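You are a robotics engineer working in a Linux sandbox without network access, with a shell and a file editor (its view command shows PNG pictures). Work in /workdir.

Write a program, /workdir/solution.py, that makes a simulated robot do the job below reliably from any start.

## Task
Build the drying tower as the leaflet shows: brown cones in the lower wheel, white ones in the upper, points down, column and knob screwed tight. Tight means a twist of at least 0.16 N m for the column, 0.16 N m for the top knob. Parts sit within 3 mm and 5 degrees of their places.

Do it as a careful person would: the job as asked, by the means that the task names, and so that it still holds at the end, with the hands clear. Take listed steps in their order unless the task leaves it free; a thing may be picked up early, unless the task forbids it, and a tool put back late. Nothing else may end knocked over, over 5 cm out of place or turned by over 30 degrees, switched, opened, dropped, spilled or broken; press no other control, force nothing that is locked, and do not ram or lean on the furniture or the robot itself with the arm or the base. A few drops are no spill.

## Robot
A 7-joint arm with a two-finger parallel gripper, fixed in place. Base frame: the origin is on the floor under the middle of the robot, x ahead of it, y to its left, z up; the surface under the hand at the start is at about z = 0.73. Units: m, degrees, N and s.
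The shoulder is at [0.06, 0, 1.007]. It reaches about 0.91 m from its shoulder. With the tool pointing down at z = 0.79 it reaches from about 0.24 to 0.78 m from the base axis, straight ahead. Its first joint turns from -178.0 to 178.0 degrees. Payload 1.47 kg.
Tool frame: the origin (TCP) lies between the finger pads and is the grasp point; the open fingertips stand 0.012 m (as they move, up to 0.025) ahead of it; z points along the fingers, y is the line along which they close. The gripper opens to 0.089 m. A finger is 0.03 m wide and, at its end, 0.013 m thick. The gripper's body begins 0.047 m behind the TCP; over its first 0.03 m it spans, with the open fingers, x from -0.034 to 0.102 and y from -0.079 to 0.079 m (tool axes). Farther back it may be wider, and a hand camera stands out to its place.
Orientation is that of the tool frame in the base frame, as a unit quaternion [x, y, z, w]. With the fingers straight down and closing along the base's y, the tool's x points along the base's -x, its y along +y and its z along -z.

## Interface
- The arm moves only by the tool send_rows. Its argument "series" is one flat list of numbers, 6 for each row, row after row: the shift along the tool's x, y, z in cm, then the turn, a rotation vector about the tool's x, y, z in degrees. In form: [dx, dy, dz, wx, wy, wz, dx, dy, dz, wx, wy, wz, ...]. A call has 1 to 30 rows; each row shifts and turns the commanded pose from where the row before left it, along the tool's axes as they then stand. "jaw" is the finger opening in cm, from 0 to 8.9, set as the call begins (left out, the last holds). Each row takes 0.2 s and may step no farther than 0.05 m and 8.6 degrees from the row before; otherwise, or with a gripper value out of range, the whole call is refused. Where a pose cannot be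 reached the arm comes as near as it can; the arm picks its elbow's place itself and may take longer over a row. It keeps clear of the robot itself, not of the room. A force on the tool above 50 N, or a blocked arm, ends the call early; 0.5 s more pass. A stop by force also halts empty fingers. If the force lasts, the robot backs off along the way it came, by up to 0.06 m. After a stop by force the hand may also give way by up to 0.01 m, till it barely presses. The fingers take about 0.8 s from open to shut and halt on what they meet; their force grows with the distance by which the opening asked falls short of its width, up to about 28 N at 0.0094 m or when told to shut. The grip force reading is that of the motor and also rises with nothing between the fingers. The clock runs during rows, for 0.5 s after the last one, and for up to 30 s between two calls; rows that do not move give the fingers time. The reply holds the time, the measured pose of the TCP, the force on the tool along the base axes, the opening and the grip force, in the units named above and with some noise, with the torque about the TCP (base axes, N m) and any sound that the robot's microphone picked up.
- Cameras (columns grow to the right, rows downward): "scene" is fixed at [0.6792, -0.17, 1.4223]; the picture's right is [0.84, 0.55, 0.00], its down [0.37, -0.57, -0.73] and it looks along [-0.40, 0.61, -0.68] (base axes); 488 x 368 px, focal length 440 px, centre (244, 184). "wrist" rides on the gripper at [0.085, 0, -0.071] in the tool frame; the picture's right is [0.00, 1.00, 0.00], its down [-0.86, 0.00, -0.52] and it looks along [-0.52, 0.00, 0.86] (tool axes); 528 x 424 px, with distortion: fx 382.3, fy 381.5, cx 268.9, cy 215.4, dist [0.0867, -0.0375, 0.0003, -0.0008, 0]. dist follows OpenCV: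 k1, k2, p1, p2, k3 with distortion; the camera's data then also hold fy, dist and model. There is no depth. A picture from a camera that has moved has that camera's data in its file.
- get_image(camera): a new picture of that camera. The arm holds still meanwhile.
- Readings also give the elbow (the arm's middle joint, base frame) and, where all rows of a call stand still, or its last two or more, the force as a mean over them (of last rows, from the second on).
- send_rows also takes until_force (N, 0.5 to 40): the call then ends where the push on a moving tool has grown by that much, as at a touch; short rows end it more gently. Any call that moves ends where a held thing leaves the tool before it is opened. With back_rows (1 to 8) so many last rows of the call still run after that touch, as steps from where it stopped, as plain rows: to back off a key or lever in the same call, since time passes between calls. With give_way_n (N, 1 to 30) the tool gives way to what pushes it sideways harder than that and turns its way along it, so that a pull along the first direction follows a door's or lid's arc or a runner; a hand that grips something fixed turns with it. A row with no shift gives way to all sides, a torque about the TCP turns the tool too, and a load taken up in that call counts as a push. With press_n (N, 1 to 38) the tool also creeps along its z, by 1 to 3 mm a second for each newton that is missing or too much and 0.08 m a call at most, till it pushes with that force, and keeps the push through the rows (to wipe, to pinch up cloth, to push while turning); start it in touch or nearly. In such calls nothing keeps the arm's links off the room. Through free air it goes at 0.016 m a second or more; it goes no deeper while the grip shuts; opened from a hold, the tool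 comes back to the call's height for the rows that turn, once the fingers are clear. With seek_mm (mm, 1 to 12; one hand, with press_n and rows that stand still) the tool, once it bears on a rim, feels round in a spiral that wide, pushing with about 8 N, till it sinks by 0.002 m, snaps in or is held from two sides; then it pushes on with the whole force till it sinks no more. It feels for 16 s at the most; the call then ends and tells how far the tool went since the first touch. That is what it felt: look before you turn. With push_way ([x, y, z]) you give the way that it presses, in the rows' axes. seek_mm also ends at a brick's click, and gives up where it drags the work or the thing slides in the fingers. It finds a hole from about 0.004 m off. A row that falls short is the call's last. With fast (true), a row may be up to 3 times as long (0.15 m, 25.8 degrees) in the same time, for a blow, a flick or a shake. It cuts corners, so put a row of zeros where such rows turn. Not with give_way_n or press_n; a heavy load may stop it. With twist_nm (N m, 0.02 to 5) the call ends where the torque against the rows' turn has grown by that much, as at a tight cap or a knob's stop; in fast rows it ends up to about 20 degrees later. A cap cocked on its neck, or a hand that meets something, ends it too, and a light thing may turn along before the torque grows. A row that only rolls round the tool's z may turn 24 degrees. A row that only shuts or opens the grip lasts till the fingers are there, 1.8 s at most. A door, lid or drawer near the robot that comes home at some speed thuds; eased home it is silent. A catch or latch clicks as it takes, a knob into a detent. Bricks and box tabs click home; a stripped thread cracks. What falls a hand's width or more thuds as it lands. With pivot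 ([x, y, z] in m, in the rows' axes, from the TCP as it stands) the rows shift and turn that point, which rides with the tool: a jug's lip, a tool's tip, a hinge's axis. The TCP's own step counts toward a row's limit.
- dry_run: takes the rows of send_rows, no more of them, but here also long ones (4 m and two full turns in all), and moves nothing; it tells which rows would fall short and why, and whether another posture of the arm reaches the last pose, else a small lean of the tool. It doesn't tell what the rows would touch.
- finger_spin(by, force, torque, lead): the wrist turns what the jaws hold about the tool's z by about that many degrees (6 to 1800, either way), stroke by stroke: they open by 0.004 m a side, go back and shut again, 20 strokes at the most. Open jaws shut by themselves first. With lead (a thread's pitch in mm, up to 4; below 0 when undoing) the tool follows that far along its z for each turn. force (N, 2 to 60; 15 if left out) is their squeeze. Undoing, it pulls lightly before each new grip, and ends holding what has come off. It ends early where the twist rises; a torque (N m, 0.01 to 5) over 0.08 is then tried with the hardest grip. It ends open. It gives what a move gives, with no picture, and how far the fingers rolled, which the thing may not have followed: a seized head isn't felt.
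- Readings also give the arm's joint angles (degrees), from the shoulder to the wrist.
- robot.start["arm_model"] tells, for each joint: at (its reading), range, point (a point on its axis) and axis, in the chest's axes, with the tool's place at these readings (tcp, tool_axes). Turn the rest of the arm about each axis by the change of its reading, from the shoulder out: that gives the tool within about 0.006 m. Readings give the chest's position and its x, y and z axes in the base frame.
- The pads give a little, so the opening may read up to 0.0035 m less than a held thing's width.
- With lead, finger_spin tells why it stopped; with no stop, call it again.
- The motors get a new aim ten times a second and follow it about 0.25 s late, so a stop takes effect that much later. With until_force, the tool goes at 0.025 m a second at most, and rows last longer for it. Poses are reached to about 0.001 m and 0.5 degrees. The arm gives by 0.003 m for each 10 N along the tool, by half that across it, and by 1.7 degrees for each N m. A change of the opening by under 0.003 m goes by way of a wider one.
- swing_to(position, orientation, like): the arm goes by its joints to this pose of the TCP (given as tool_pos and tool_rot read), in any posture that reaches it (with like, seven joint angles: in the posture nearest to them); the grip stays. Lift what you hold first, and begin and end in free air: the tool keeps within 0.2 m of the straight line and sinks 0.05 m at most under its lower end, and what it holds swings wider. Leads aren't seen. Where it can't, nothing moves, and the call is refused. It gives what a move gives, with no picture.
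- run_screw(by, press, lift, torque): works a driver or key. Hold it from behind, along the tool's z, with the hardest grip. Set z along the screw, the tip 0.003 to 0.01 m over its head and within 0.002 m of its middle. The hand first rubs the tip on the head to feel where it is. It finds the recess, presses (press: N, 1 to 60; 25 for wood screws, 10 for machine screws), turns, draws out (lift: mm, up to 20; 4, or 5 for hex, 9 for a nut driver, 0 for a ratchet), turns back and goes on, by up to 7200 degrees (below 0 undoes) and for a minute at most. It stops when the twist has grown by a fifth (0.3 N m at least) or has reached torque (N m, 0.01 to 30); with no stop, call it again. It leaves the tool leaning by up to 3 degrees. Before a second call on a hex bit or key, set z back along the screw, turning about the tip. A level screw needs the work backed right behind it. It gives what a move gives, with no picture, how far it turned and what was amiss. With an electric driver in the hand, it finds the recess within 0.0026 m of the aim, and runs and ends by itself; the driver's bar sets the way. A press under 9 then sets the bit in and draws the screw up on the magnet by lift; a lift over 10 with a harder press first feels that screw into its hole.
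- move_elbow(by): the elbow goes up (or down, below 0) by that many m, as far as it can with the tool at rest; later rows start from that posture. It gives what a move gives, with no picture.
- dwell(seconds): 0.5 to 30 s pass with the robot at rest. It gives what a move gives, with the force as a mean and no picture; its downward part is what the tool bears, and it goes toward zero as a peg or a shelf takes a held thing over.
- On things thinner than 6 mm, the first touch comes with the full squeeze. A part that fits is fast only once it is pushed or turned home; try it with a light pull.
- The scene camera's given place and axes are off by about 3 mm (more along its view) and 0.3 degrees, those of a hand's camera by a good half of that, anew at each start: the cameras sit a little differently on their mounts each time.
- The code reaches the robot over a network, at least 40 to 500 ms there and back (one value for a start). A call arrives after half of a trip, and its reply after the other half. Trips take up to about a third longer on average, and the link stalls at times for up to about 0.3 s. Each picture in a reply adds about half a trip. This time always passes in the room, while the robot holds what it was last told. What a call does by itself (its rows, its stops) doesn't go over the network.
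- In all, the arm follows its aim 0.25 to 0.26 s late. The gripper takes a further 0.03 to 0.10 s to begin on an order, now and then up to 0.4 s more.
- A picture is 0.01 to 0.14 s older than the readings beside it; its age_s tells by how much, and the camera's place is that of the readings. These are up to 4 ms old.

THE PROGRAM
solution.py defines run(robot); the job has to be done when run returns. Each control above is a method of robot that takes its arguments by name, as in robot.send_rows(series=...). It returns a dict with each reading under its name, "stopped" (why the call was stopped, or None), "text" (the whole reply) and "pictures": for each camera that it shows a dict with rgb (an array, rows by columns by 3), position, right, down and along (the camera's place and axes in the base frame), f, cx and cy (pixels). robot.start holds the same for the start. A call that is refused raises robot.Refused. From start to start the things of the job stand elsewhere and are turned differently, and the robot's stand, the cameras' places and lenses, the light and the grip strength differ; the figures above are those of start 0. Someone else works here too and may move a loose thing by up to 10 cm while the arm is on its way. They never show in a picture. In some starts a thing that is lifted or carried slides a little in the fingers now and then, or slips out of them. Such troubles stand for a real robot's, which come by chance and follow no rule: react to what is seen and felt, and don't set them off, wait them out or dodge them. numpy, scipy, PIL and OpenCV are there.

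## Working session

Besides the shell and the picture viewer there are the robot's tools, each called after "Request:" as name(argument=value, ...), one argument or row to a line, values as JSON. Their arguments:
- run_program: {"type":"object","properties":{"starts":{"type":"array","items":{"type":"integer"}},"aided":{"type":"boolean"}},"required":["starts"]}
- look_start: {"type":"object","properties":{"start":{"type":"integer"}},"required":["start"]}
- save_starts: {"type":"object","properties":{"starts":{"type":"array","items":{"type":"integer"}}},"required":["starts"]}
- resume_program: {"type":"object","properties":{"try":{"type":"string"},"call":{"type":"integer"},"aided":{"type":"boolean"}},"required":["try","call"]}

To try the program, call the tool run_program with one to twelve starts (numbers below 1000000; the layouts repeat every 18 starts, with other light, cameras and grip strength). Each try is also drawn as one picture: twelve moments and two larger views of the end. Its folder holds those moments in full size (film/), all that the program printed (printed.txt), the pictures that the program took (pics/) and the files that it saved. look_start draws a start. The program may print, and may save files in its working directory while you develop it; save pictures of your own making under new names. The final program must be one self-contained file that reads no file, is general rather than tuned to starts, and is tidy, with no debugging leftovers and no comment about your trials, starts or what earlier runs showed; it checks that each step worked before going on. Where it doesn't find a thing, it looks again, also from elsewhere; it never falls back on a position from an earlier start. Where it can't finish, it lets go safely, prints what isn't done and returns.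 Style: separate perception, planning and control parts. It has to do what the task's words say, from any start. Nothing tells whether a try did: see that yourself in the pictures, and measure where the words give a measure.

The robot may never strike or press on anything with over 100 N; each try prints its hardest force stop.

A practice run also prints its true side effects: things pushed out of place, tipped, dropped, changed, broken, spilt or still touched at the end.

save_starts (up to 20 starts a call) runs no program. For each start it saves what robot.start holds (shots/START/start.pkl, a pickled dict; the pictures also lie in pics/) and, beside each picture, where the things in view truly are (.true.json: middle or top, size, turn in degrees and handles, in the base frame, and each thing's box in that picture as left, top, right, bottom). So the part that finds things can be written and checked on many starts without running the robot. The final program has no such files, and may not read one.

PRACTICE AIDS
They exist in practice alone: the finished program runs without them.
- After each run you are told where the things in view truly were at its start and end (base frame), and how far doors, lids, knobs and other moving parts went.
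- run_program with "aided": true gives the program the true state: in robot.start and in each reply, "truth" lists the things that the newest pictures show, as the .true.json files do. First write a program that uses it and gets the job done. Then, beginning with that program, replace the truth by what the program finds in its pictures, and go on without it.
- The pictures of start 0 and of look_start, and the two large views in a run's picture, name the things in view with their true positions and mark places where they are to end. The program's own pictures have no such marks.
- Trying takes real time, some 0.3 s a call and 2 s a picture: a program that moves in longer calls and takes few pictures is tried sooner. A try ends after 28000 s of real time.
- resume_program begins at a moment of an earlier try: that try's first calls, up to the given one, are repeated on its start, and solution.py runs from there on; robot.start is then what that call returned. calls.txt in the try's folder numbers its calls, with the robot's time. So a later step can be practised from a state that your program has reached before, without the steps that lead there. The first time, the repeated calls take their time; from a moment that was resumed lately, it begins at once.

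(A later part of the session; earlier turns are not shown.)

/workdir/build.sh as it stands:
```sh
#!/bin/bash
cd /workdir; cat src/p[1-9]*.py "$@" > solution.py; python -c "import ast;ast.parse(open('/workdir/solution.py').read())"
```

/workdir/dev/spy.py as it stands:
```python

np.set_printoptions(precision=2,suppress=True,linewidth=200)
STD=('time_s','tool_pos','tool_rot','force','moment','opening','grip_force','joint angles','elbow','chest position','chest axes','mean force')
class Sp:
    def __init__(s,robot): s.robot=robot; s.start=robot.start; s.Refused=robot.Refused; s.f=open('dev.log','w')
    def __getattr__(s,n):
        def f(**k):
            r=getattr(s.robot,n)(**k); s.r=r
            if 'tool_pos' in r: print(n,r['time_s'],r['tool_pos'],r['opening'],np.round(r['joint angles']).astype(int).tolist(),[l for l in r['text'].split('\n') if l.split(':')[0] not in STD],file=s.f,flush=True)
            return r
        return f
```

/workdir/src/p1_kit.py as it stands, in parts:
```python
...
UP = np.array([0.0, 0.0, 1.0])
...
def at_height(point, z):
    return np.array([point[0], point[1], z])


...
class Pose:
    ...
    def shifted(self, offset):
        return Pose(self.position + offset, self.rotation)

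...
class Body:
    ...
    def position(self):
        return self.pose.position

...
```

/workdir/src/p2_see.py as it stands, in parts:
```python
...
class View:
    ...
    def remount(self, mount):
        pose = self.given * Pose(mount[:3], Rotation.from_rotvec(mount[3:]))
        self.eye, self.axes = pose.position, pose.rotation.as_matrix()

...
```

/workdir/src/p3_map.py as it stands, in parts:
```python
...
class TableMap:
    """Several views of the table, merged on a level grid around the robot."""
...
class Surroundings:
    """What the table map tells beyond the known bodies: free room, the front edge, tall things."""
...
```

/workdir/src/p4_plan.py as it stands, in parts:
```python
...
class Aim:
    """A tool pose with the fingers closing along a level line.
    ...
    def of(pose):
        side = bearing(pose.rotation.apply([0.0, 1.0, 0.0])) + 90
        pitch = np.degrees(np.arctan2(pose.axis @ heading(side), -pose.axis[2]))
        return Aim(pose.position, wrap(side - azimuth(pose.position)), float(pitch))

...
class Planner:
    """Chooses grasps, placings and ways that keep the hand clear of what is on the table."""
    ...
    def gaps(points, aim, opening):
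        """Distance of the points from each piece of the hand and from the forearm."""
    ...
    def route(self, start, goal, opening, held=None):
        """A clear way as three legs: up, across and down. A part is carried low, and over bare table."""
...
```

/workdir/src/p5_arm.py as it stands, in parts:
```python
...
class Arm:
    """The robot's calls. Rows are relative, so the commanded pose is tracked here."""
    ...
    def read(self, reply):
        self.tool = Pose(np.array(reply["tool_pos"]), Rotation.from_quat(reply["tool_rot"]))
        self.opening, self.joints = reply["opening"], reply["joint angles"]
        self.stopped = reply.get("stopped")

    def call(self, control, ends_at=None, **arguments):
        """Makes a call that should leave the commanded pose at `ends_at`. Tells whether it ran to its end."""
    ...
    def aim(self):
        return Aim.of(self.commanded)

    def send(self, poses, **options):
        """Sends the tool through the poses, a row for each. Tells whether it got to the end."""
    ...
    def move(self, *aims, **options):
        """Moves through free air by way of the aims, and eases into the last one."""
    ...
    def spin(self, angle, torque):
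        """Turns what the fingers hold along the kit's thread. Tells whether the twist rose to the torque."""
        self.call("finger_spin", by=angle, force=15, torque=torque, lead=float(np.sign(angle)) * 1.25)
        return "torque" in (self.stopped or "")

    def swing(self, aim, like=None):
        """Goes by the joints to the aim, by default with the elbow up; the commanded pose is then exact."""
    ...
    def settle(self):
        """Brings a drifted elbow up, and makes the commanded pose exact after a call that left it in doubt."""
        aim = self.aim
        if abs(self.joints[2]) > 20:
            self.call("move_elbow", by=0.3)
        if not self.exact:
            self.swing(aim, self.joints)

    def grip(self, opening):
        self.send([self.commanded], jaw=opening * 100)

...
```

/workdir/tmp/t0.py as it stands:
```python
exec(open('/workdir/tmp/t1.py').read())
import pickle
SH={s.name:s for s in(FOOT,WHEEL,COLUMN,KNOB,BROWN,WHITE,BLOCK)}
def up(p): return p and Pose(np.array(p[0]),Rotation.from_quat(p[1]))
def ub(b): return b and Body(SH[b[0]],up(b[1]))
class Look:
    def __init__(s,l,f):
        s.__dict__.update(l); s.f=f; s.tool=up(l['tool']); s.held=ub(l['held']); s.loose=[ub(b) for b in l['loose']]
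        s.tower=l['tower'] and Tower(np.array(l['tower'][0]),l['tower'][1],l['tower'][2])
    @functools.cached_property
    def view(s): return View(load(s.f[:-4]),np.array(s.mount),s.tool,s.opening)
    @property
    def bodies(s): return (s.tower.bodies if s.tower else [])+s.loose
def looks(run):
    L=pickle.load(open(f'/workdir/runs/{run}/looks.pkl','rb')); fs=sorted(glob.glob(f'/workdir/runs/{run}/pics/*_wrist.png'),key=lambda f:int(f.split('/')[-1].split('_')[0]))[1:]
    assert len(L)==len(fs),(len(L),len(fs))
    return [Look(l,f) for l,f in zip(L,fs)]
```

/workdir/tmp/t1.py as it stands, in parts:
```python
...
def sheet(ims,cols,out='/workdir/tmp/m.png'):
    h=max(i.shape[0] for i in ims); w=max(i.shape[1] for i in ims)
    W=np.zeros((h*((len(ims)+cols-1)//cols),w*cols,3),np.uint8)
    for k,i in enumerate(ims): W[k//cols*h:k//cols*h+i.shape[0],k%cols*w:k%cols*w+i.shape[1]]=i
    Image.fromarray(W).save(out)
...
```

```bash
cd /workdir; cat > dev/short.sh <<'EOF'
#!/bin/bash
# events of a run: setbacks with a little context
for d in /workdir/runs/$1*; do echo "== $(basename $d)"; grep -E "SETBACK|fallen|hints|NOT IN|set_down|END|Traceback|DROP|LANDED|lean [1-9][0-9]+ r=" $d/dev.log | sed 's/ J=.*//' | cut -c1-170; done
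EOF
chmod +x dev/short.sh; dev/short.sh 021
```

```text
== 021_start1
  NOT IN PLACE
  NOT IN PLACE
#206 !!! SETBACK the knob is not where it was
  hints cpu=110 (0.44@36 z14) (0.44@36 z12) (0.44@36 z13) (0.54@48 z173)
  fallen knob(0.44@36 z11) lean 0 share 0.80 err [-0.5  1.   0.1] lean 0.0/0
END #355 t=1025.6 done=14 cpu=180
== 021_start14
#43 t=107.8 cpu=28 set_down 6 seats lean 0
  NOT IN PLACE
  NOT IN PLACE
#232 !!! SETBACK the knob is not where it was
  hints cpu=113 (0.50@68 z17) (0.49@68 z12) (0.49@68 z14) (0.53@58 z172)
  fallen knob(0.49@68 z11) lean 0 share 0.83 err [-0.4 -0.6  0.1] lean 0.0/0
#259 t=672.1 cpu=138 set_down 6 seats lean 0
#277 !!! SETBACK the part slipped out of the fingers
  hints cpu=152 (0.57@73 z11) (0.57@73 z14) (0.53@58 z170)
  fallen knob(0.57@73 z11) lean 0 share 0.85 err [0.  0.1 0.1] lean 0.0/0
END #426 t=1176.7 done=14 cpu=213
== 021_start5
#91 !!! SETBACK the column did not come tight
  hints cpu=48 (0.62@72 z111) (0.52@103 z33) (0.63@72 z95) (0.52@102 z30)
  fallen column(0.62@73 z116) lean 0 share 0.38 err [ 0.2  0.6 -2.2] lean 0.0/0
#117 !!! SETBACK the arm fell short of its aim
  hints cpu=70 (0.51@102 z32) (0.51@102 z33) (0.62@72 z118)
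  fallen  share 0.00 
#145 !!! SETBACK the arm fell short of its aim
  hints cpu=90 (0.52@103 z36) (0.52@106 z33) (0.62@72 z110) (0.62@72 z115)
  fallen  share 0.00 
#175 !!! SETBACK the arm fell short of its aim
  hints cpu=109 (0.53@108 z37) (0.52@105 z43) (0.51@103 z33) (0.62@72 z110)
  fallen  share 0.00 
#203 !!! SETBACK the arm fell short of its aim
  hints cpu=130 (0.52@105 z44) (0.52@102 z42) (0.52@102 z37) (0.61@72 z114)
  fallen  share 0.00 
#233 !!! SETBACK the arm fell short of its aim
END #234 t=763.3 done=1 cpu=140
== 021_start6
  NOT IN PLACE
#147 !!! SETBACK the brown cone does not go into its place
#147 t=427.3 cpu=71 set_down 3 seats lean 0
  NOT IN PLACE
  NOT IN PLACE
  NOT IN PLACE
  NOT IN PLACE
#356 !!! SETBACK the white cone does not sit in its place
  hints cpu=177 (0.44@43 z191) (0.44@43 z187) (0.43@44 z180)
  fallen white cone(0.44@43 z168) lean 0 share 0.90 err [0.8 0.1 0.9] lean 0.0/0
  NOT IN PLACE
  NOT IN PLACE
#480 !!! SETBACK a white cone is out of its place
  hints cpu=230 (0.52@47 z182) (0.52@47 z184) (0.52@48 z184) (0.52@47 z159)
  fallen white cone(0.52@47 z168) lean 0 share 0.91 err [-0.1  0.   1.1] lean 0.0/0
END #562 t=1429.7 done=14 cpu=257
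```

```bash
cd /workdir; sed -n 1,62p runs/021_start5/dev.log | cut -c1-230
```

```text
#0 t=0 cpu=1 recover  J=[75, -30, -39, 119, -19, 86, -139]
#0 t=0 cpu=1 survey    J=[75, -30, -39, 119, -19, 86, -139]
  surveyed True 3 carry(0.48@43 z0) wheel(0.50@90 z0) wheel(0.70@85 z0) knob(0.74@98 z0) colum(0.67@105 z0) foot(0.59@68 z0) missing ['white cone']
#8 t=13.1 cpu=8 survey    J=[40, -13, -2, 105, -1, 57, 1]
  surveyed True 5 carry(0.48@43 z-0) wheel(0.50@90 z0) wheel(0.70@85 z0) knob(0.74@98 z0) colum(0.67@105 z0) foot(0.59@68 z0) missing []
#13 t=26.7 cpu=16 calibrate  J=[77, -44, 1, 127, 1, 66, -1]
  locate foot share 0.49 moved [ 1.2 -0.   0. ] 0.0 err [ 0.8 -0.2  0.2] lean 0.0/0
  locate foot share 0.71 moved [-0.1  0.3  0. ] 0.0 err [0.7 0.  0.2] lean 0.0/0
  surveyed True 5 carry(0.48@43 z0) wheel(0.50@90 z0) wheel(0.70@85 z0) knob(0.74@98 z0) colum(0.67@105 z0) foot(0.59@68 z0) missing []
#32 t=73.0 cpu=28 take wheel(0.70@85 z20) lean 0 r=0.703 roll=0 pitch=0 J=[82, 27, -18, 95, 9, 59, 128]
  locate wheel share 0.82 moved [ 0.2 -0.8  0. ] 0.8 err [ 0.7 -0.3  0. ] lean 0.0/0 yaw -0.4
  locate wheel share 0.72 moved [ 0.4 -0.4  0. ] -0.1 err [ 1.1 -0.7  0. ] lean 0.0/0 yaw -0.5
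#39 t=102.4 cpu=30 mount wheel J=[79, 60, 12, 52, -12, 69, 5]
  held wheel share 0.58 at [-0.5 -0.  51.3] moved [ 0.2 -0.  -0.3] turn [-0.  -0.   0.1] o=0.031 err [-0.3 -0.9  0. ] lean 0.1/0 yaw -0.1
  tower share 0.73 moved [0. 0. 0.] [0. 0.] err [0.7 0.  0.2] lean 0.0/0
  lowered high=4.7 r=0.594 roll=-15 pitch=0 off [-0.1 -0.1  0. ]
  tower share 0.76 moved [0. 0. 0.] [-1.3  0. ] err [0.7 0.  0. ] lean 0.0/0 yaw -0.4
  seated wheel share 0.72 dz 1.0 lean 1.0 err [0.7 0.  0. ] lean 0.0/0 yaw -0.4
#46 t=116.8 cpu=33 take column(0.67@105 z56) lean 0 r=0.674 roll=0 pitch=0 J=[62, 31, 8, 95, -5, 55, 18]
  locate column share 0.61 moved [-0.4  0.5  0. ] 0.0 err [ 0.9 -0.3  0.2] lean 0.0/0
  locate column share 0.42 moved [ 0.1 -0.5  0. ] 0.0 err [ 1.1 -0.8  0.2] lean 0.0/0
#56 t=140.1 cpu=36 mount column J=[103, 49, 3, 66, -2, 64, 1]
  held column share 0.19 at [-0.4 -0.  71.9] moved [-0.  -0.  -0.6] turn [ 0. -0.  0.] o=0.0248 err [-0.1 -0.   0.1] lean 0.2/0
  tower share 0.79 moved [0. 0. 0.] [0. 0.] err [0.7 0.  0. ] lean 0.0/0 yaw -0.4
  lowered high=5.6 r=0.594 roll=0 pitch=-0 off [-0.4  0.   0. ]
#60 t=152.2 cpu=39 screw column J=[76, 30, -10, 94, 6, 57, -4]
    #61 finger_spin p=[0.2845, 0.5488, 0.8654] F=[-0.2, -0.6, 1.0] o=0.0378 ['fingers rolled: 1080.0', 'strokes: 7']
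    #65 finger_spin p=[0.2851, 0.5494, 0.8646] F=[-0.7, -0.2, 0.8] o=0.025 ['fingers rolled: 0.0', 'strokes: 3', 'stopped: the arm has no room for the strokes']
    #70 finger_spin p=[0.2858, 0.5496, 0.8647] F=[-0.1, 0.2, 1.3] o=0.0248 ['fingers rolled: 0.0', 'strokes: 3', 'stopped: the arm has no room for the strokes']
    #75 finger_spin p=[0.2867, 0.5504, 0.8645] F=[0.9, 0.5, -0.1] o=0.0249 ['fingers rolled: 0.0', 'strokes: 3', 'stopped: the arm has no room for the strokes']
    #80 finger_spin p=[0.2864, 0.5503, 0.8646] F=[-0.5, 0.1, 0.0] o=0.0245 ['fingers rolled: 0.0', 'strokes: 3', 'stopped: the arm has no room for the strokes']
    #85 finger_spin p=[0.2864, 0.5503, 0.8646] F=[0.1, 0.1, 0.7] o=0.0248 ['fingers rolled: 0.0', 'strokes: 3', 'stopped: the arm has no room for the strokes']
#91 !!! SETBACK the column did not come tight
#91 t=355.8 cpu=39 recover  J=[54, 28, 16, 92, -9, 61, 6]
#91 t=355.8 cpu=39 survey    J=[54, 28, 16, 92, -9, 61, 6]
  surveyed True 3 carry(0.48@43 z-0) wheel(0.50@90 z0) knob(0.74@98 z0) foot(0.62@73 z0) missing ['column']
  hints cpu=48 (0.62@72 z111) (0.52@103 z33) (0.63@72 z95) (0.52@102 z30)
#99 t=368.3 cpu=48 look_for column (0.62@72 z111) J=[38, -13, 0, 105, 0, 57, 0]
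  fallen column(0.62@73 z116) lean 0 share 0.38 err [ 0.2  0.6 -2.2] lean 0.0/0
#110 t=407.4 cpu=60 look_for column (0.59@68 z20) J=[84, 30, -16, 80, 8, 71, 129]
#117 !!! SETBACK the arm fell short of its aim
#117 t=434.9 cpu=61 recover  J=[43, 28, 31, 96, -16, 60, -122]
#117 t=434.9 cpu=61 survey    J=[43, 28, 31, 96, -16, 60, -122]
  surveyed True 3 carry(0.48@43 z0) wheel(0.50@90 z0) knob(0.74@98 z0) foot(0.62@73 z0) missing ['column']
  hints cpu=70 (0.51@102 z32) (0.51@102 z33) (0.62@72 z118)
#125 t=448.8 cpu=70 look_for column (0.51@102 z32) J=[36, -13, 1, 105, 0, 57, 0]
  fallen  share 0.00 
#134 t=487.0 cpu=78 look_for column (0.59@68 z20) J=[108, 10, -8, 118, 2, 52, 132]
#145 !!! SETBACK the arm fell short of its aim
#145 t=516.0 cpu=80 recover  J=[46, 27, 27, 97, -14, 59, -124]
#145 t=516.0 cpu=80 survey    J=[46, 27, 27, 97, -14, 59, -124]
  surveyed True 3 carry(0.48@43 z-0) wheel(0.50@90 z0) knob(0.74@98 z0) foot(0.62@73 z0) missing ['column']
  hints cpu=90 (0.52@103 z36) (0.52@106 z33) (0.62@72 z110) (0.62@72 z115)
#153 t=529.4 cpu=90 look_for column (0.52@103 z36) J=[36, -13, 1, 105, 1, 57, -1]
  fallen  share 0.00 
#166 t=572.0 cpu=97 look_for column (0.59@68 z20) J=[108, 12, -6, 116, 2, 52, 132]
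#175 !!! SETBACK the arm fell short of its aim
#175 t=598.2 cpu=100 recover  J=[60, 32, 11, 86, -7, 63, -40]
#175 t=598.2 cpu=100 survey    J=[60, 32, 11, 86, -7, 63, -40]
  surveyed True 3 carry(0.48@43 z0) wheel(0.50@90 z0) knob(0.74@98 z0) foot(0.62@72 z0) missing ['column']
  hints cpu=109 (0.53@108 z37) (0.52@105 z43) (0.51@103 z33) (0.62@72 z110)
#183 t=610.9 cpu=109 look_for column (0.53@108 z37) J=[38, -13, -1, 105, 0, 58, 0]
```

View /workdir/runs/021_start5/film.png

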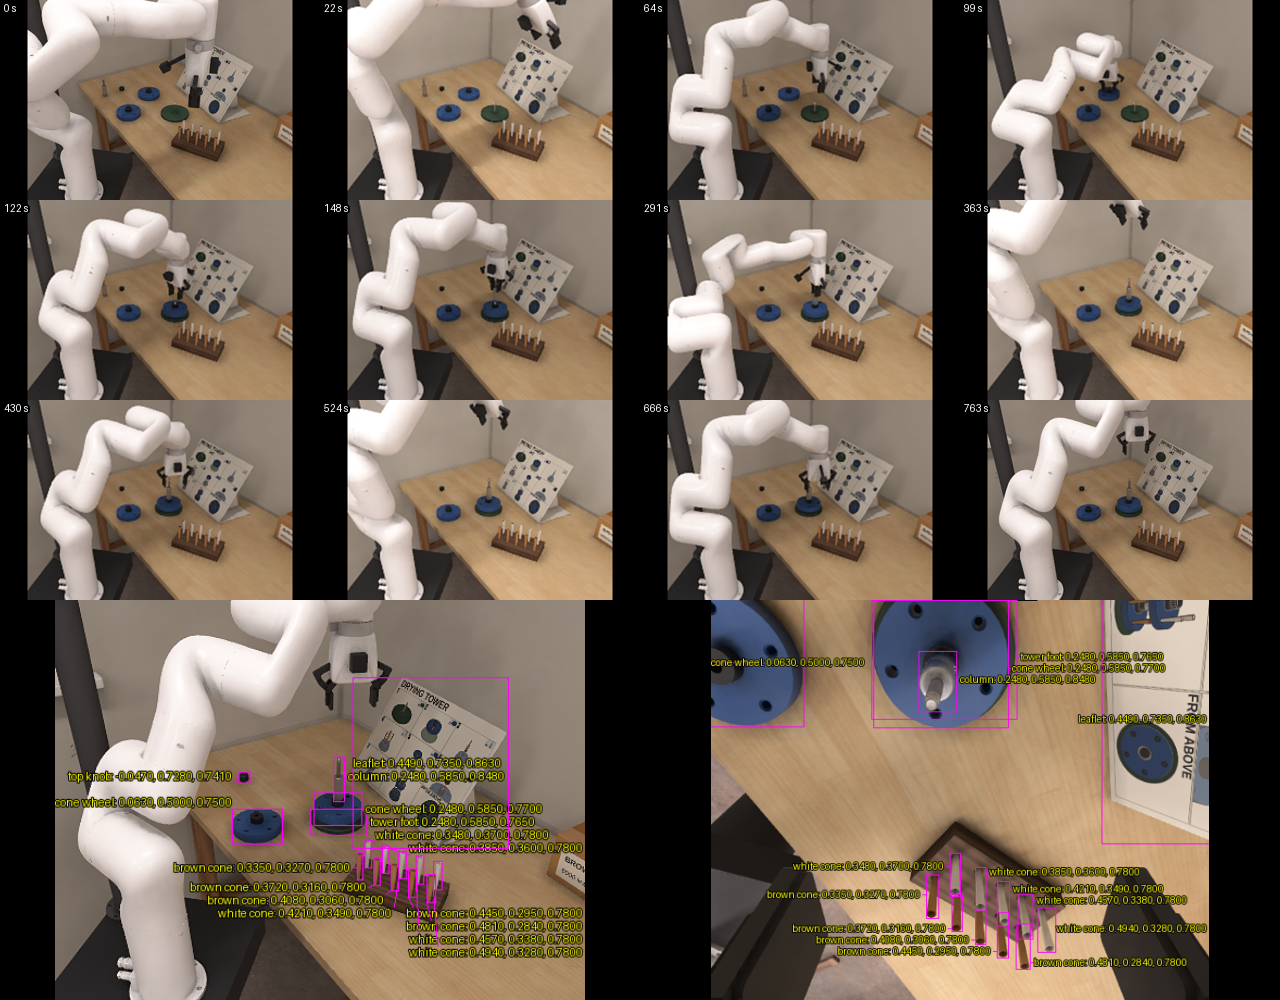

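```bash
cd /workdir; sed -n 58,95p runs/021_start5/calls.txt | cut -c1-200; cat runs/020_start5/dev.log | cut -c1-260; cat dev/exp4.py
```

```text
58 148.1 s get_image
59 150.3 s send_rows
60 152.2 s send_rows
61 214.8 s finger_spin
62 216.1 s send_rows
63 217.2 s swing_to
64 219.8 s send_rows
65 241.4 s finger_spin
66 243.1 s send_rows
67 244.2 s move_elbow
68 245.5 s swing_to
69 246.7 s send_rows
70 267.9 s finger_spin
71 269.5 s send_rows
72 270.7 s move_elbow
73 271.9 s swing_to
74 273.1 s send_rows
75 290.4 s finger_spin
76 292.0 s send_rows
77 293.2 s move_elbow
78 294.4 s swing_to
79 295.6 s send_rows
80 317.6 s finger_spin
81 319.1 s send_rows
82 320.3 s move_elbow
83 321.3 s swing_to
84 322.4 s send_rows
85 343.6 s finger_spin
86 345.0 s send_rows
87 346.2 s move_elbow
88 347.3 s swing_to
89 348.4 s send_rows
90 350.0 s send_rows
91 355.8 s swing_to
92 358.6 s send_rows
93 360.2 s send_rows
94 362.5 s swing_to
95 362.9 s get_image
send_rows 1.7 [0.3974, 0.141, 1.149] 0.0886 [75, -27, -38, 106, -16, 96, -141] ["joints allow a turn about the tool's z of: [340.0, -90.0]"]
swing_to 5.5 [0.0233, 0.5191, 1.1992] 0.0886 [90, -13, 3, 105, 1, 57, -1] []
swing_to 7.5 [-0.0732, 0.5025, 1.1997] 0.0886 [99, -14, 5, 105, 2, 57, -1] []
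swing_to 8.7 [-0.1599, 0.4711, 1.1993] 0.0886 [112, -14, 3, 105, 1, 57, -1] []
swing_to 10.0 [-0.1994, 0.4505, 1.1996] 0.0886 [113, -14, 6, 105, 2, 57, -1] []
124 the robot refused a call: it found no way there; nothing moved
every row is in reach
130 the robot refused a call: it found no way there; nothing moved
every row is in reach
swing_to 14.4 [0.3187, 0.451, 1.2001] 0.0886 [59, -14, 1, 105, 0, 57, 0] []
swing_to 17.3 [0.5796, 0.0017, 1.1997] 0.0886 [2, -13, -1, 105, 0, 58, 0] []
swing_to 19.7 [0.5111, -0.2587, 1.2001] 0.0886 [-28, -13, -2, 105, 0, 58, 0] []
def run(robot):
    r = Sp(robot); A = Arm(r)
    here = A.aim
    A.move(*(aim.pulled_in() for aim in here.line_to(here.raised(1.15 - here.position[2]), 0.035)))
    for az in (94, 105, 115, 120, 124, 130, 60, 0, -30):
        aim = Aim(at_height(SHOULDER, 1.2) + 0.52 * heading(az), 0.0, 31.0)
        try: A.swing(aim)
        except Setback as e:
            print(az, e, file=r.f)
            rows = A.commanded.inverse() * aim.pose
            print(robot.dry_run(series=[*map(float, rows.position * 100), *map(float, rows.rotation.as_rotvec(degrees=True))])['text'], file=r.f, flush=True)
```

```bash
cd /workdir; cat > dev/exp5.py <<'EOF'


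def run(robot):
    r = Sp(robot); A = Arm(r)
    print(robot.start['joint angles'], robot.start['text'], file=r.f, flush=True)
    for k in range(9):
        A.call("finger_spin", by=[360, 360, 180, 360, 720, 120, 120, 360, 360][k], force=15, torque=0.28, lead=1.25)
        if A.stopped: break
EOF
./build.sh dev/spy.py dev/exp5.py
```

```text
(no output)
```

Request:
resume_program(
  try="021_start5",
  call=60,
  aided=true,
)

```text
start 5: the program ran to its end; ended at 273 s after 5 calls; force stops 0; side effects: none; picture: runs/022_start5/film.png
truly, at the start (base frame, m): tower foot middle [0.284, 0.549, 0.765], turned -69.0 degrees; cone wheel middle [0.063, 0.5, 0.75], turned 110.0 degrees; cone wheel middle [0.117, 0.7, 0.75], turned 29.0 degrees; brown cone middle [0.335, 0.327, 0.78], turned -16.0 degrees; brown cone middle [0.372, 0.316, 0.78], turned -16.0 degrees; brown cone middle [0.408, 0.306, 0.78], turned -16.0 degrees; brown cone middle [0.445, 0.295, 0.78], turned -16.0 degrees; brown cone middle [0.481, 0.284, 0.78], turned -16.0 degrees; white cone middle [0.348, 0.37, 0.78], turned -16.0 degrees; white cone middle [0.385, 0.36, 0.78], turned -16.0 degrees; white cone middle [0.421, 0.349, 0.78], turned -16.0 degrees; white cone middle [0.457, 0.338, 0.78], turned -16.0 degrees; white cone middle [0.494, 0.328, 0.78], turned -16.0 degrees; column middle [-0.118, 0.651, 0.786], turned -61.0 degrees; top knob middle [-0.047, 0.728, 0.741], turned 102.0 degrees; carrying block middle [0.415, 0.327, 0.745], turned -16.0 degrees
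truly, at the end (base frame, m): tower foot middle [0.284, 0.549, 0.765], turned -70.0 degrees; cone wheel middle [0.063, 0.5, 0.75], turned 110.0 degrees; cone wheel middle [0.285, 0.549, 0.77], turned -7.0 degrees; brown cone middle [0.335, 0.327, 0.78], turned -16.0 degrees; brown cone middle [0.372, 0.316, 0.78], turned -16.0 degrees; brown cone middle [0.408, 0.306, 0.78], turned -16.0 degrees; brown cone middle [0.445, 0.295, 0.78], turned -16.0 degrees; brown cone middle [0.481, 0.284, 0.78], turned -16.0 degrees; white cone middle [0.348, 0.37, 0.78], turned -16.0 degrees; white cone middle [0.385, 0.36, 0.78], turned -16.0 degrees; white cone middle [0.421, 0.349, 0.78], turned -16.0 degrees; white cone middle [0.457, 0.338, 0.78], turned -16.0 degrees; white cone middle [0.494, 0.328, 0.78], turned -16.0 degrees; column middle [0.284, 0.549, 0.847], turned -98.0 degrees; top knob middle [-0.047, 0.728, 0.741], turned 102.0 degrees; leaflet middle [0.449, 0.735, 0.863], turned -53.0 degrees
```

```bash
cd /workdir; cat runs/$(ls runs | tail -1)/dev.log | cut -c1-300
```

```text
[75.2, 29.4, -8.9, 94.1, 5.1, 57.0, -3.3] time_s: 148.1
tool_pos: [0.2844, 0.5492, 0.8681]
tool_rot: [0.829, 0.559, 0.001, 0.001]
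force: [0.1, 0.1, -1.6]
moment: [0.1, 0.03, -0.01]
opening: 0.0244
grip_force: 27.5
joint angles: [75.2, 29.4, -8.9, 94.1, 5.1, 57.0, -3.3]
elbow: [0.117, 0.1768, 1.2392]
joints allow a turn about the tool's z of: [200.0, -200.0]
chest position: [-0.0, 0.0, 1.0073]
chest axes: [[1.0, 0.0, 0.0], [0.0, 1.0, 0.0], [0.0, 0.0, 1.0]]
stopped in row 5: the force on the tool changed by as much as was asked; the commanded pose now lies on the row's line, as far along as the tool got
finger_spin 167.2 [0.2847, 0.5499, 0.8671] 0.038 [86, 32, -23, 93, 14, 58, 171] ['fingers rolled: 360.0', 'strokes: 3']
finger_spin 194.6 [0.2847, 0.5498, 0.8668] 0.038 [80, 30, -15, 94, 9, 57, 175] ['fingers rolled: 360.0', 'strokes: 3']
finger_spin 220.3 [0.2843, 0.5491, 0.8667] 0.038 [52, 31, 19, 94, -11, 58, 8] ['fingers rolled: 180.0', 'strokes: 3']
finger_spin 248.4 [0.2847, 0.5493, 0.8658] 0.038 [50, 31, 22, 93, -12, 58, 9] ['fingers rolled: 360.0', 'strokes: 4']
finger_spin 273.1 [0.2844, 0.549, 0.8655] 0.038 [52, 31, 20, 93, -11, 58, 24] ['fingers rolled: 164.0', 'strokes: 4', 'stopped: the twist at the wrist rose to the torque asked for']
```

```bash
cd /workdir; cat > dev/exp5.py <<'EOF'


def run(robot):
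    r = Sp(robot); A = Arm(r)
    for k in range(3):
        A.spin(1800, 0.28)
        stopped = A.stopped
        A.grip(0.045)
        if stopped and "no room" not in stopped: break
        A.settle()
        A.move(Aim(A.aim.position))
    A.send([A.commanded.shifted(0.01 * k * UP) for k in range(1, 8)])
    print(A.aim, file=r.f)
    A.swing(Aim(at_height(np.array([0.284, 0.549]), A.tool.position[2])))
EOF
./build.sh dev/spy.py dev/exp5.py
```

```text
(no output)
```

Request:
resume_program(
  try="021_start5",
  call=60,
  aided=true,
)

```text
start 5: the program ran to its end; ended at 273 s after 16 calls; force stops 0; side effects: none; picture: runs/023_start5/film.png
truly, at the start (base frame, m): tower foot middle [0.284, 0.549, 0.765], turned -69.0 degrees; cone wheel middle [0.063, 0.5, 0.75], turned 110.0 degrees; cone wheel middle [0.117, 0.7, 0.75], turned 29.0 degrees; brown cone middle [0.335, 0.327, 0.78], turned -16.0 degrees; brown cone middle [0.372, 0.316, 0.78], turned -16.0 degrees; brown cone middle [0.408, 0.306, 0.78], turned -16.0 degrees; brown cone middle [0.445, 0.295, 0.78], turned -16.0 degrees; brown cone middle [0.481, 0.284, 0.78], turned -16.0 degrees; white cone middle [0.348, 0.37, 0.78], turned -16.0 degrees; white cone middle [0.385, 0.36, 0.78], turned -16.0 degrees; white cone middle [0.421, 0.349, 0.78], turned -16.0 degrees; white cone middle [0.457, 0.338, 0.78], turned -16.0 degrees; white cone middle [0.494, 0.328, 0.78], turned -16.0 degrees; column middle [-0.118, 0.651, 0.786], turned -61.0 degrees; top knob middle [-0.047, 0.728, 0.741], turned 102.0 degrees; carrying block middle [0.415, 0.327, 0.745], turned -16.0 degrees
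truly, at the end (base frame, m): tower foot middle [0.284, 0.549, 0.765], turned -69.0 degrees; cone wheel middle [0.063, 0.5, 0.75], turned 110.0 degrees; cone wheel middle [0.285, 0.549, 0.77], turned -6.0 degrees; brown cone middle [0.335, 0.327, 0.78], turned -16.0 degrees; brown cone middle [0.372, 0.316, 0.78], turned -16.0 degrees; brown cone middle [0.408, 0.306, 0.78], turned -16.0 degrees; brown cone middle [0.445, 0.295, 0.78], turned -16.0 degrees; brown cone middle [0.481, 0.284, 0.78], turned -16.0 degrees; white cone middle [0.348, 0.37, 0.78], turned -16.0 degrees; white cone middle [0.385, 0.36, 0.78], turned -16.0 degrees; white cone middle [0.421, 0.349, 0.78], turned -16.0 degrees; white cone middle [0.457, 0.338, 0.78], turned -16.0 degrees; white cone middle [0.494, 0.328, 0.78], turned -16.0 degrees; column middle [0.284, 0.549, 0.848], turned -44.0 degrees; top knob middle [-0.047, 0.728, 0.741], turned 102.0 degrees; leaflet middle [0.449, 0.735, 0.863], turned -53.0 degrees
```

```bash
cd /workdir; cat runs/$(ls runs | tail -1)/dev.log | cut -c1-300
```

```text
finger_spin 210.5 [0.285, 0.5498, 0.8663] 0.038 [78, 30, -12, 94, 8, 57, 175] ['fingers rolled: 1080.0', 'strokes: 7']
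send_rows 211.7 [0.285, 0.5498, 0.8664] 0.0446 [78, 30, -12, 94, 8, 57, 175] ["joints allow a turn about the tool's z of: [0.0, -360.0]"]
swing_to 212.8 [0.285, 0.5499, 0.8664] 0.0446 [78, 30, -13, 94, 8, 57, 176] []
send_rows 214.7 [0.2837, 0.5504, 0.8663] 0.0446 [119, 86, -102, 89, 87, 102, 175] ['out of reach, approached as far as the arm can: row 5 (row 5: joint 7 at its end (1 is at the shoulder); short by 0.0 m and 6.0 degrees)', "joints allow a turn about the tool's z of: [0.0, -350.0]"]
finger_spin 235.9 [0.2846, 0.5493, 0.8664] 0.0246 [119, 86, -102, 88, 86, 102, 175] ['fingers rolled: 0.0', 'strokes: 3', 'stopped: the arm has no room for the strokes']
send_rows 237.2 [0.2846, 0.5493, 0.8664] 0.0448 [119, 86, -102, 88, 86, 102, 175] ["joints allow a turn about the tool's z of: [0.0, -350.0]"]
move_elbow 238.3 [0.2846, 0.5493, 0.8664] 0.0448 [119, 86, -102, 88, 86, 102, 175] ['out of reach, approached as far as the arm can: row 1']
swing_to 239.4 [0.2846, 0.5493, 0.8664] 0.0448 [118, 88, -103, 88, 88, 103, 175] []
send_rows 240.5 [0.2846, 0.5493, 0.8665] 0.0448 [118, 87, -103, 88, 88, 103, 175] ['out of reach, approached as far as the arm can: row 1 (row 1: joint 7 at its end (1 is at the shoulder); short by 0.0 m and 8.0 degrees)', "joints allow a turn about the tool's z of: [0.0, -350.0]"]
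finger_spin 261.7 [0.2846, 0.5493, 0.8665] 0.0247 [118, 87, -103, 88, 88, 103, 175] ['fingers rolled: 0.0', 'strokes: 3', 'stopped: the arm has no room for the strokes']
send_rows 263.1 [0.2845, 0.5493, 0.8665] 0.0449 [118, 87, -103, 88, 88, 103, 175] ["joints allow a turn about the tool's z of: [0.0, -350.0]"]
move_elbow 264.3 [0.2845, 0.5493, 0.8665] 0.0449 [118, 87, -103, 88, 88, 103, 175] ['out of reach, approached as far as the arm can: row 1']
swing_to 265.3 [0.2848, 0.5493, 0.8665] 0.0449 [118, 88, -104, 88, 89, 104, 175] []
send_rows 266.4 [0.2846, 0.5493, 0.8665] 0.0449 [118, 88, -104, 88, 89, 104, 175] ['out of reach, approached as far as the arm can: row 1 (row 1: joint 7 at its end (1 is at the shoulder); short by 0.0 m and 8.0 degrees)', "joints allow a turn about the tool's z of: [0.0, -350.0]"]
send_rows 268.0 [0.2852, 0.5484, 0.8959] 0.0449 [117, 88, -108, 87, 88, 108, 176] ['out of reach, approached as far as the arm can: row 4 (row 4: joint 7 at its end (1 is at the shoulder); short by 0.01 m and 0.0 degrees)', "joints allow a turn about the tool's z of: [0.0, -350.0]"]
Aim(position=array([0.28, 0.55, 0.94]), roll=0.0, pitch=-2.512226691102541e-31)
swing_to 272.6 [0.284, 0.5493, 0.8964] 0.0449 [53, 28, 18, 92, -10, 61, 6] []
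```

```bash
cd /workdir; awk '/^#(1[0-4][0-9]) /{p=1} /^#1[5-9][0-9] /{p=0} p' runs/021_start6/dev.log | cut -c1-200; grep -B3 "NOT IN" runs/021_start{1,6,14}/dev.log | grep seated | cut -c1-150
```

```text
#103 t=336.4 cpu=51 mount brown cone J=[33, 36, -4, 85, 3, 59, -1]
  held brown cone share 0.93 at [-0.2 -0.  90. ] moved [ 0.  -0.   0.2] turn [0. 0. 0.] o=0.0111 err [-0.3 -0.4 -0.3] lean 0.0/0
  tower share 0.62 moved [0. 0. 0.] [-0.2  0. ] err [-0.4 -0.1  0. ] lean 0.0/0 yaw -0.2
  lowered high=-0.1 r=0.447 roll=-30 pitch=-0 off [ 0.3 -0.2  0. ]
  tower share 0.64 moved [0. 0. 0.] [0.4 0. ] err [-0.4 -0.1  0. ] lean 0.0/0 yaw 0.2
  seated brown cone share 0.59 dz 9.8 lean 1.0 err [ 0.  -0.4  0. ] lean 0.0/0
  NOT IN PLACE
  tower share 0.73 moved [0. 0. 0.] [0.1 0. ] err [-0.4 -0.1  0. ] lean 0.0/0 yaw 0.3
  seated brown cone share 0.87 dz 0.7 lean 0.7 err [ 0.  -0.5  0. ] lean 0.0/0
#122 t=375.2 cpu=62 take brown cone(0.62@26 z50) lean 0 r=0.616 roll=75 pitch=0 J=[42, -8, 11, 128, 2, 60, -133]
  locate brown cone share 0.71 moved [ 0.3 -1.   0. ] 0.0 err [ 0.2 -0.4  0. ] lean 0.0/0
  locate brown cone share 0.83 moved [-0.1  0.3  0. ] 0.0 err [ 0.1 -0.2  0. ] lean 0.0/0
#129 t=397.3 cpu=64 mount brown cone J=[32, 34, -7, 88, 5, 58, -78]
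  held brown cone share 0.00 at [ 0.  -0.  90.2] moved [ 0. -0.  0.] turn [ 0. -0.  0.] o=0.0118 err [-0.2 -0.5  0.1] lean 0.2/1
  tower share 0.28 moved [-3.3 -3.8  0. ] [-127.9    0. ] err [1.3 7.  0. ] lean 0.0/0 yaw 7.4
  lowered high=20.9 r=0.449 roll=40 pitch=0 off [-0.9 -0.4  0. ]
  held brown cone share 0.72 at [ 0.1  0.  90. ] moved [ 0.   0.  -0.2] turn [ 0.  0. -0.] o=0.0118 err [ 0.  -0.9 -0.4] lean 0.0/0
  tower share 0.30 moved [-3.3 -3.5  0. ] [-130.6    0. ] err [1.3 7.4 0. ] lean 0.0/0 yaw 4.7
  lowered high=21.0 r=0.449 roll=40 pitch=0 off [ 0.1 -0.3  0. ]
  held brown cone share 0.88 at [ 0.1 -0.  89.9] moved [-0.  -0.  -0.1] turn [ 0. -0. -0.] o=0.0118 err [ 0.4 -0.3  0.2] lean 0.0/1
  tower share 0.31 moved [-3.5 -3.6  0. ] [-130.9    0. ] err [1.1 7.3 0. ] lean 0.0/0 yaw 4.3
  lowered high=21.0 r=0.449 roll=40 pitch=0 off [-0.5 -0.1  0. ]
#147 !!! SETBACK the brown cone does not go into its place
#147 t=427.3 cpu=71 recover  J=[48, 3, -4, 129, 0, 48, -40]
#147 t=427.3 cpu=71 set_down 3 seats lean 0 J=[48, 3, -4, 129, 0, 48, -40]
  held brown cone share 0.46 at [ 0.  -0.  90.1] moved [-0.  -0.   0.2] turn [-0. -0. -0.] o=0.0118 err [0.8 0.5 0.2] lean 0.2/2
  lowered high=18.9 r=0.624 roll=0 pitch=0 off [-0.1  0.   0. ]
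  held brown cone share 0.69 at [-0.1 -0.  90.1] moved [-0.1  0.  -0.1] turn [-0.  -0.1 -0. ] o=0.0118 err [ 0.3  0.3 -0.5] lean 0.2/1
  lowered high=-0.2 r=0.624 roll=0 pitch=0 off [0.4 0.1 0. ]
runs/021_start1/dev.log-  seated brown cone share 0.63 dz 3.4 lean 0.2 err [-0.4  0.7  0. ] lean 0.0/0
runs/021_start1/dev.log-  seated brown cone share 0.89 dz -4.5 lean 2.2 err [ 0.1 -0.4  0. ] lean 0.0/0
runs/021_start6/dev.log-  seated brown cone share 0.59 dz 9.8 lean 1.0 err [ 0.  -0.4  0. ] lean 0.0/0
runs/021_start6/dev.log-  seated brown cone share 0.91 dz -2.5 lean 1.0 err [ 0.3 -0.5  0. ] lean 0.0/0
runs/021_start6/dev.log-  seated white cone share 0.74 dz -11.7 lean 2.3 err [ 0.  -0.2  0. ] lean 0.0/0
runs/021_start6/dev.log-  seated white cone share 0.39 dz 11.7 lean 0.5 err [-0.2 -0.6  0. ] lean 0.0/0
runs/021_start6/dev.log-  seated white cone share 0.50 dz 11.1 lean 0.7 err [-0.  -0.6  0. ] lean 0.0/0
runs/021_start6/dev.log-  seated white cone share 0.41 dz 11.8 lean 0.6 err [0.3 0.4 0. ] lean 0.0/0
runs/021_start6/dev.log-  seated white cone share 0.49 dz 8.7 lean 0.9 err [-0.7 -0.6  0. ] lean 0.0/0
runs/021_start14/dev.log-  seated brown cone share 0.81 dz -0.1 lean 0.1 err [ 0.9 -1.1  0. ] lean 0.0/0
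runs/021_start14/dev.log-  seated brown cone share 0.74 dz 1.4 lean 0.3 err [0.2 0.5 0. ] lean 0.0/0
```

```bash
cd /workdir; cat > tmp/u2.py <<'EOF'
exec(open('/workdir/tmp/t0.py').read())
L=looks('021_start6')
S=[l for l in L if 104<l.n<140]
for l in S:
    print(l.n,l.tag,np.round(l.tool.position*1e3),Aim.of(l.tool).roll.__round__(),[(t['name'][:7],t['centre'],t['yaw']) for t in l.truth if t['name'] in('tower foot','cone wheel')])
sheet([cv2.resize(l.view.image.astype(np.uint8),None,fx=.6,fy=.6) for l in S[:8]],4)
EOF
python tmp/u2.py; sed -n 118,135p runs/021_start6/calls.txt
```

```text
107 ['mount', 'bring', 'check_hold'] [343. 346. 879.] -30 [('tower f', [0.386, 0.357, 0.765], 91.0), ('cone wh', [0.169, 0.493, 0.75], 136.0), ('cone wh', [0.387, 0.357, 0.77], 122.0)]
112 ['build', 'mount'] [343. 346. 889.] -30 [('tower f', [0.386, 0.357, 0.765], 91.0), ('cone wh', [0.169, 0.493, 0.75], 136.0), ('cone wh', [0.387, 0.357, 0.77], 122.0)]
116 ['build', 'mount', 'inspect'] [346. 310. 952.] -131 [('tower f', [0.386, 0.357, 0.765], 91.0), ('cone wh', [0.169, 0.493, 0.75], 136.0), ('cone wh', [0.387, 0.357, 0.77], 122.0)]
118 ['build', 'mount', 'inspect'] [376. 348. 953.] -42 [('tower f', [0.386, 0.357, 0.765], 91.0), ('cone wh', [0.169, 0.493, 0.75], 136.0), ('cone wh', [0.387, 0.357, 0.77], 122.0)]
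120 ['build', 'mount', 'inspect'] [339. 379. 953.] 42 [('tower f', [0.386, 0.357, 0.765], 91.0), ('cone wh', [0.169, 0.493, 0.75], 136.0), ('cone wh', [0.387, 0.357, 0.77], 122.0)]
122 ['build', 'mount', 'inspect'] [308. 342. 953.] 131 [('tower f', [0.386, 0.357, 0.765], 91.0), ('cone wh', [0.169, 0.493, 0.75], 136.0), ('cone wh', [0.387, 0.357, 0.77], 122.0)]
124 ['take', 'close_on', 'confirm'] [612. 273. 917.] 75 [('tower f', [0.382, 0.346, 0.765], 100.0), ('cone wh', [0.169, 0.493, 0.75], 136.0), ('cone wh', [0.382, 0.346, 0.77], 131.0)]
127 ['take', 'close_on', 'confirm'] [611. 272. 828.] 75 [('tower f', [0.382, 0.346, 0.765], 100.0), ('cone wh', [0.169, 0.493, 0.75], 136.0), ('cone wh', [0.382, 0.346, 0.77], 131.0)]
132 ['mount', 'bring', 'check_hold'] [382. 310. 879.] 40 [('tower f', [0.382, 0.346, 0.765], 100.0), ('cone wh', [0.169, 0.493, 0.75], 136.0), ('cone wh', [0.382, 0.346, 0.77], 131.0)]
138 ['mount', 'bring', 'check_hold'] [384. 311. 880.] 40 [('tower f', [0.382, 0.346, 0.765], 100.0), ('cone wh', [0.169, 0.493, 0.75], 136.0), ('cone wh', [0.382, 0.346, 0.77], 131.0)]
118 366.7 s get_image
119 370.9 s send_rows
120 371.1 s get_image
121 375.2 s send_rows
122 375.4 s get_image
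123 388.2 s send_rows
124 388.4 s get_image
125 390.1 s send_rows
126 394.4 s send_rows
127 394.6 s get_image
128 395.8 s send_rows
129 397.3 s send_rows
130 400.8 s send_rows
131 404.1 s send_rows
132 404.3 s get_image
133 407.6 s send_rows
134 408.9 s send_rows
135 410.5 s send_rows
```

View /workdir/tmp/m.png

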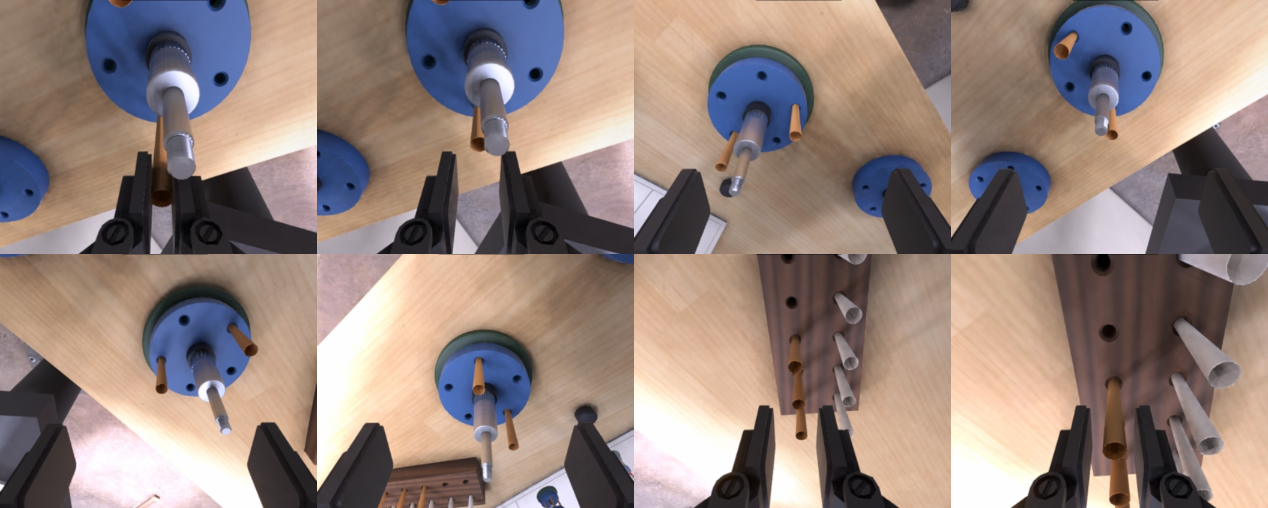

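```bash
cd /workdir; cat > tmp/u2.py <<'EOF'
exec(open('/workdir/tmp/t0.py').read())
L=looks('021_start6')
V=[l.view for l in L if l.tag[-1]=='survey' and l.n<30]
a=[l for l in L if l.n==122][0]; b=[l for l in L if l.n==124][0]
for v in V: v.remount(np.array(a.mount))
sur=Surroundings(TableMap(V,a.tint),L[len(V)+6].bodies)
P=Planner(a.bodies,sur); T=Planner(a.tower.bodies,sur)
legs=P.route(Aim.of(a.tool),Aim.of(b.tool),0.089)
for leg in legs:
    print('leg')
    for x in leg: print(np.round(x.position*1e3),round(x.roll),[round(T.gaps(T.solid,x,o).min()*1e3) for o in (.089,.05,.023)])
EOF
python tmp/u2.py
```

```text
leg
[308. 342. 953.] 131 [81, 69, 66]
leg
[320. 342. 936.] 129 [61, 50, 49]
[345. 342. 917.] 125 [32, 21, 20]
[371. 342. 917.] 120 [23, 3, -3]
[395. 337. 917.] 116 [25, 5, -3]
[419. 330. 917.] 111 [40, 26, 21]
[443. 323. 917.] 107 [62, 51, 47]
[467. 316. 917.] 102 [73, 69, 69]
[491. 309. 917.] 98 [80, 80, 80]
[515. 301. 917.] 93 [93, 93, 93]
[539. 294. 917.] 89 [114, 114, 114]
[564. 287. 917.] 84 [133, 140, 140]
[588. 280. 917.] 80 [149, 158, 158]
[612. 273. 917.] 75 [168, 174, 174]
leg
[612. 273. 917.] 75 [168, 174, 174]
```

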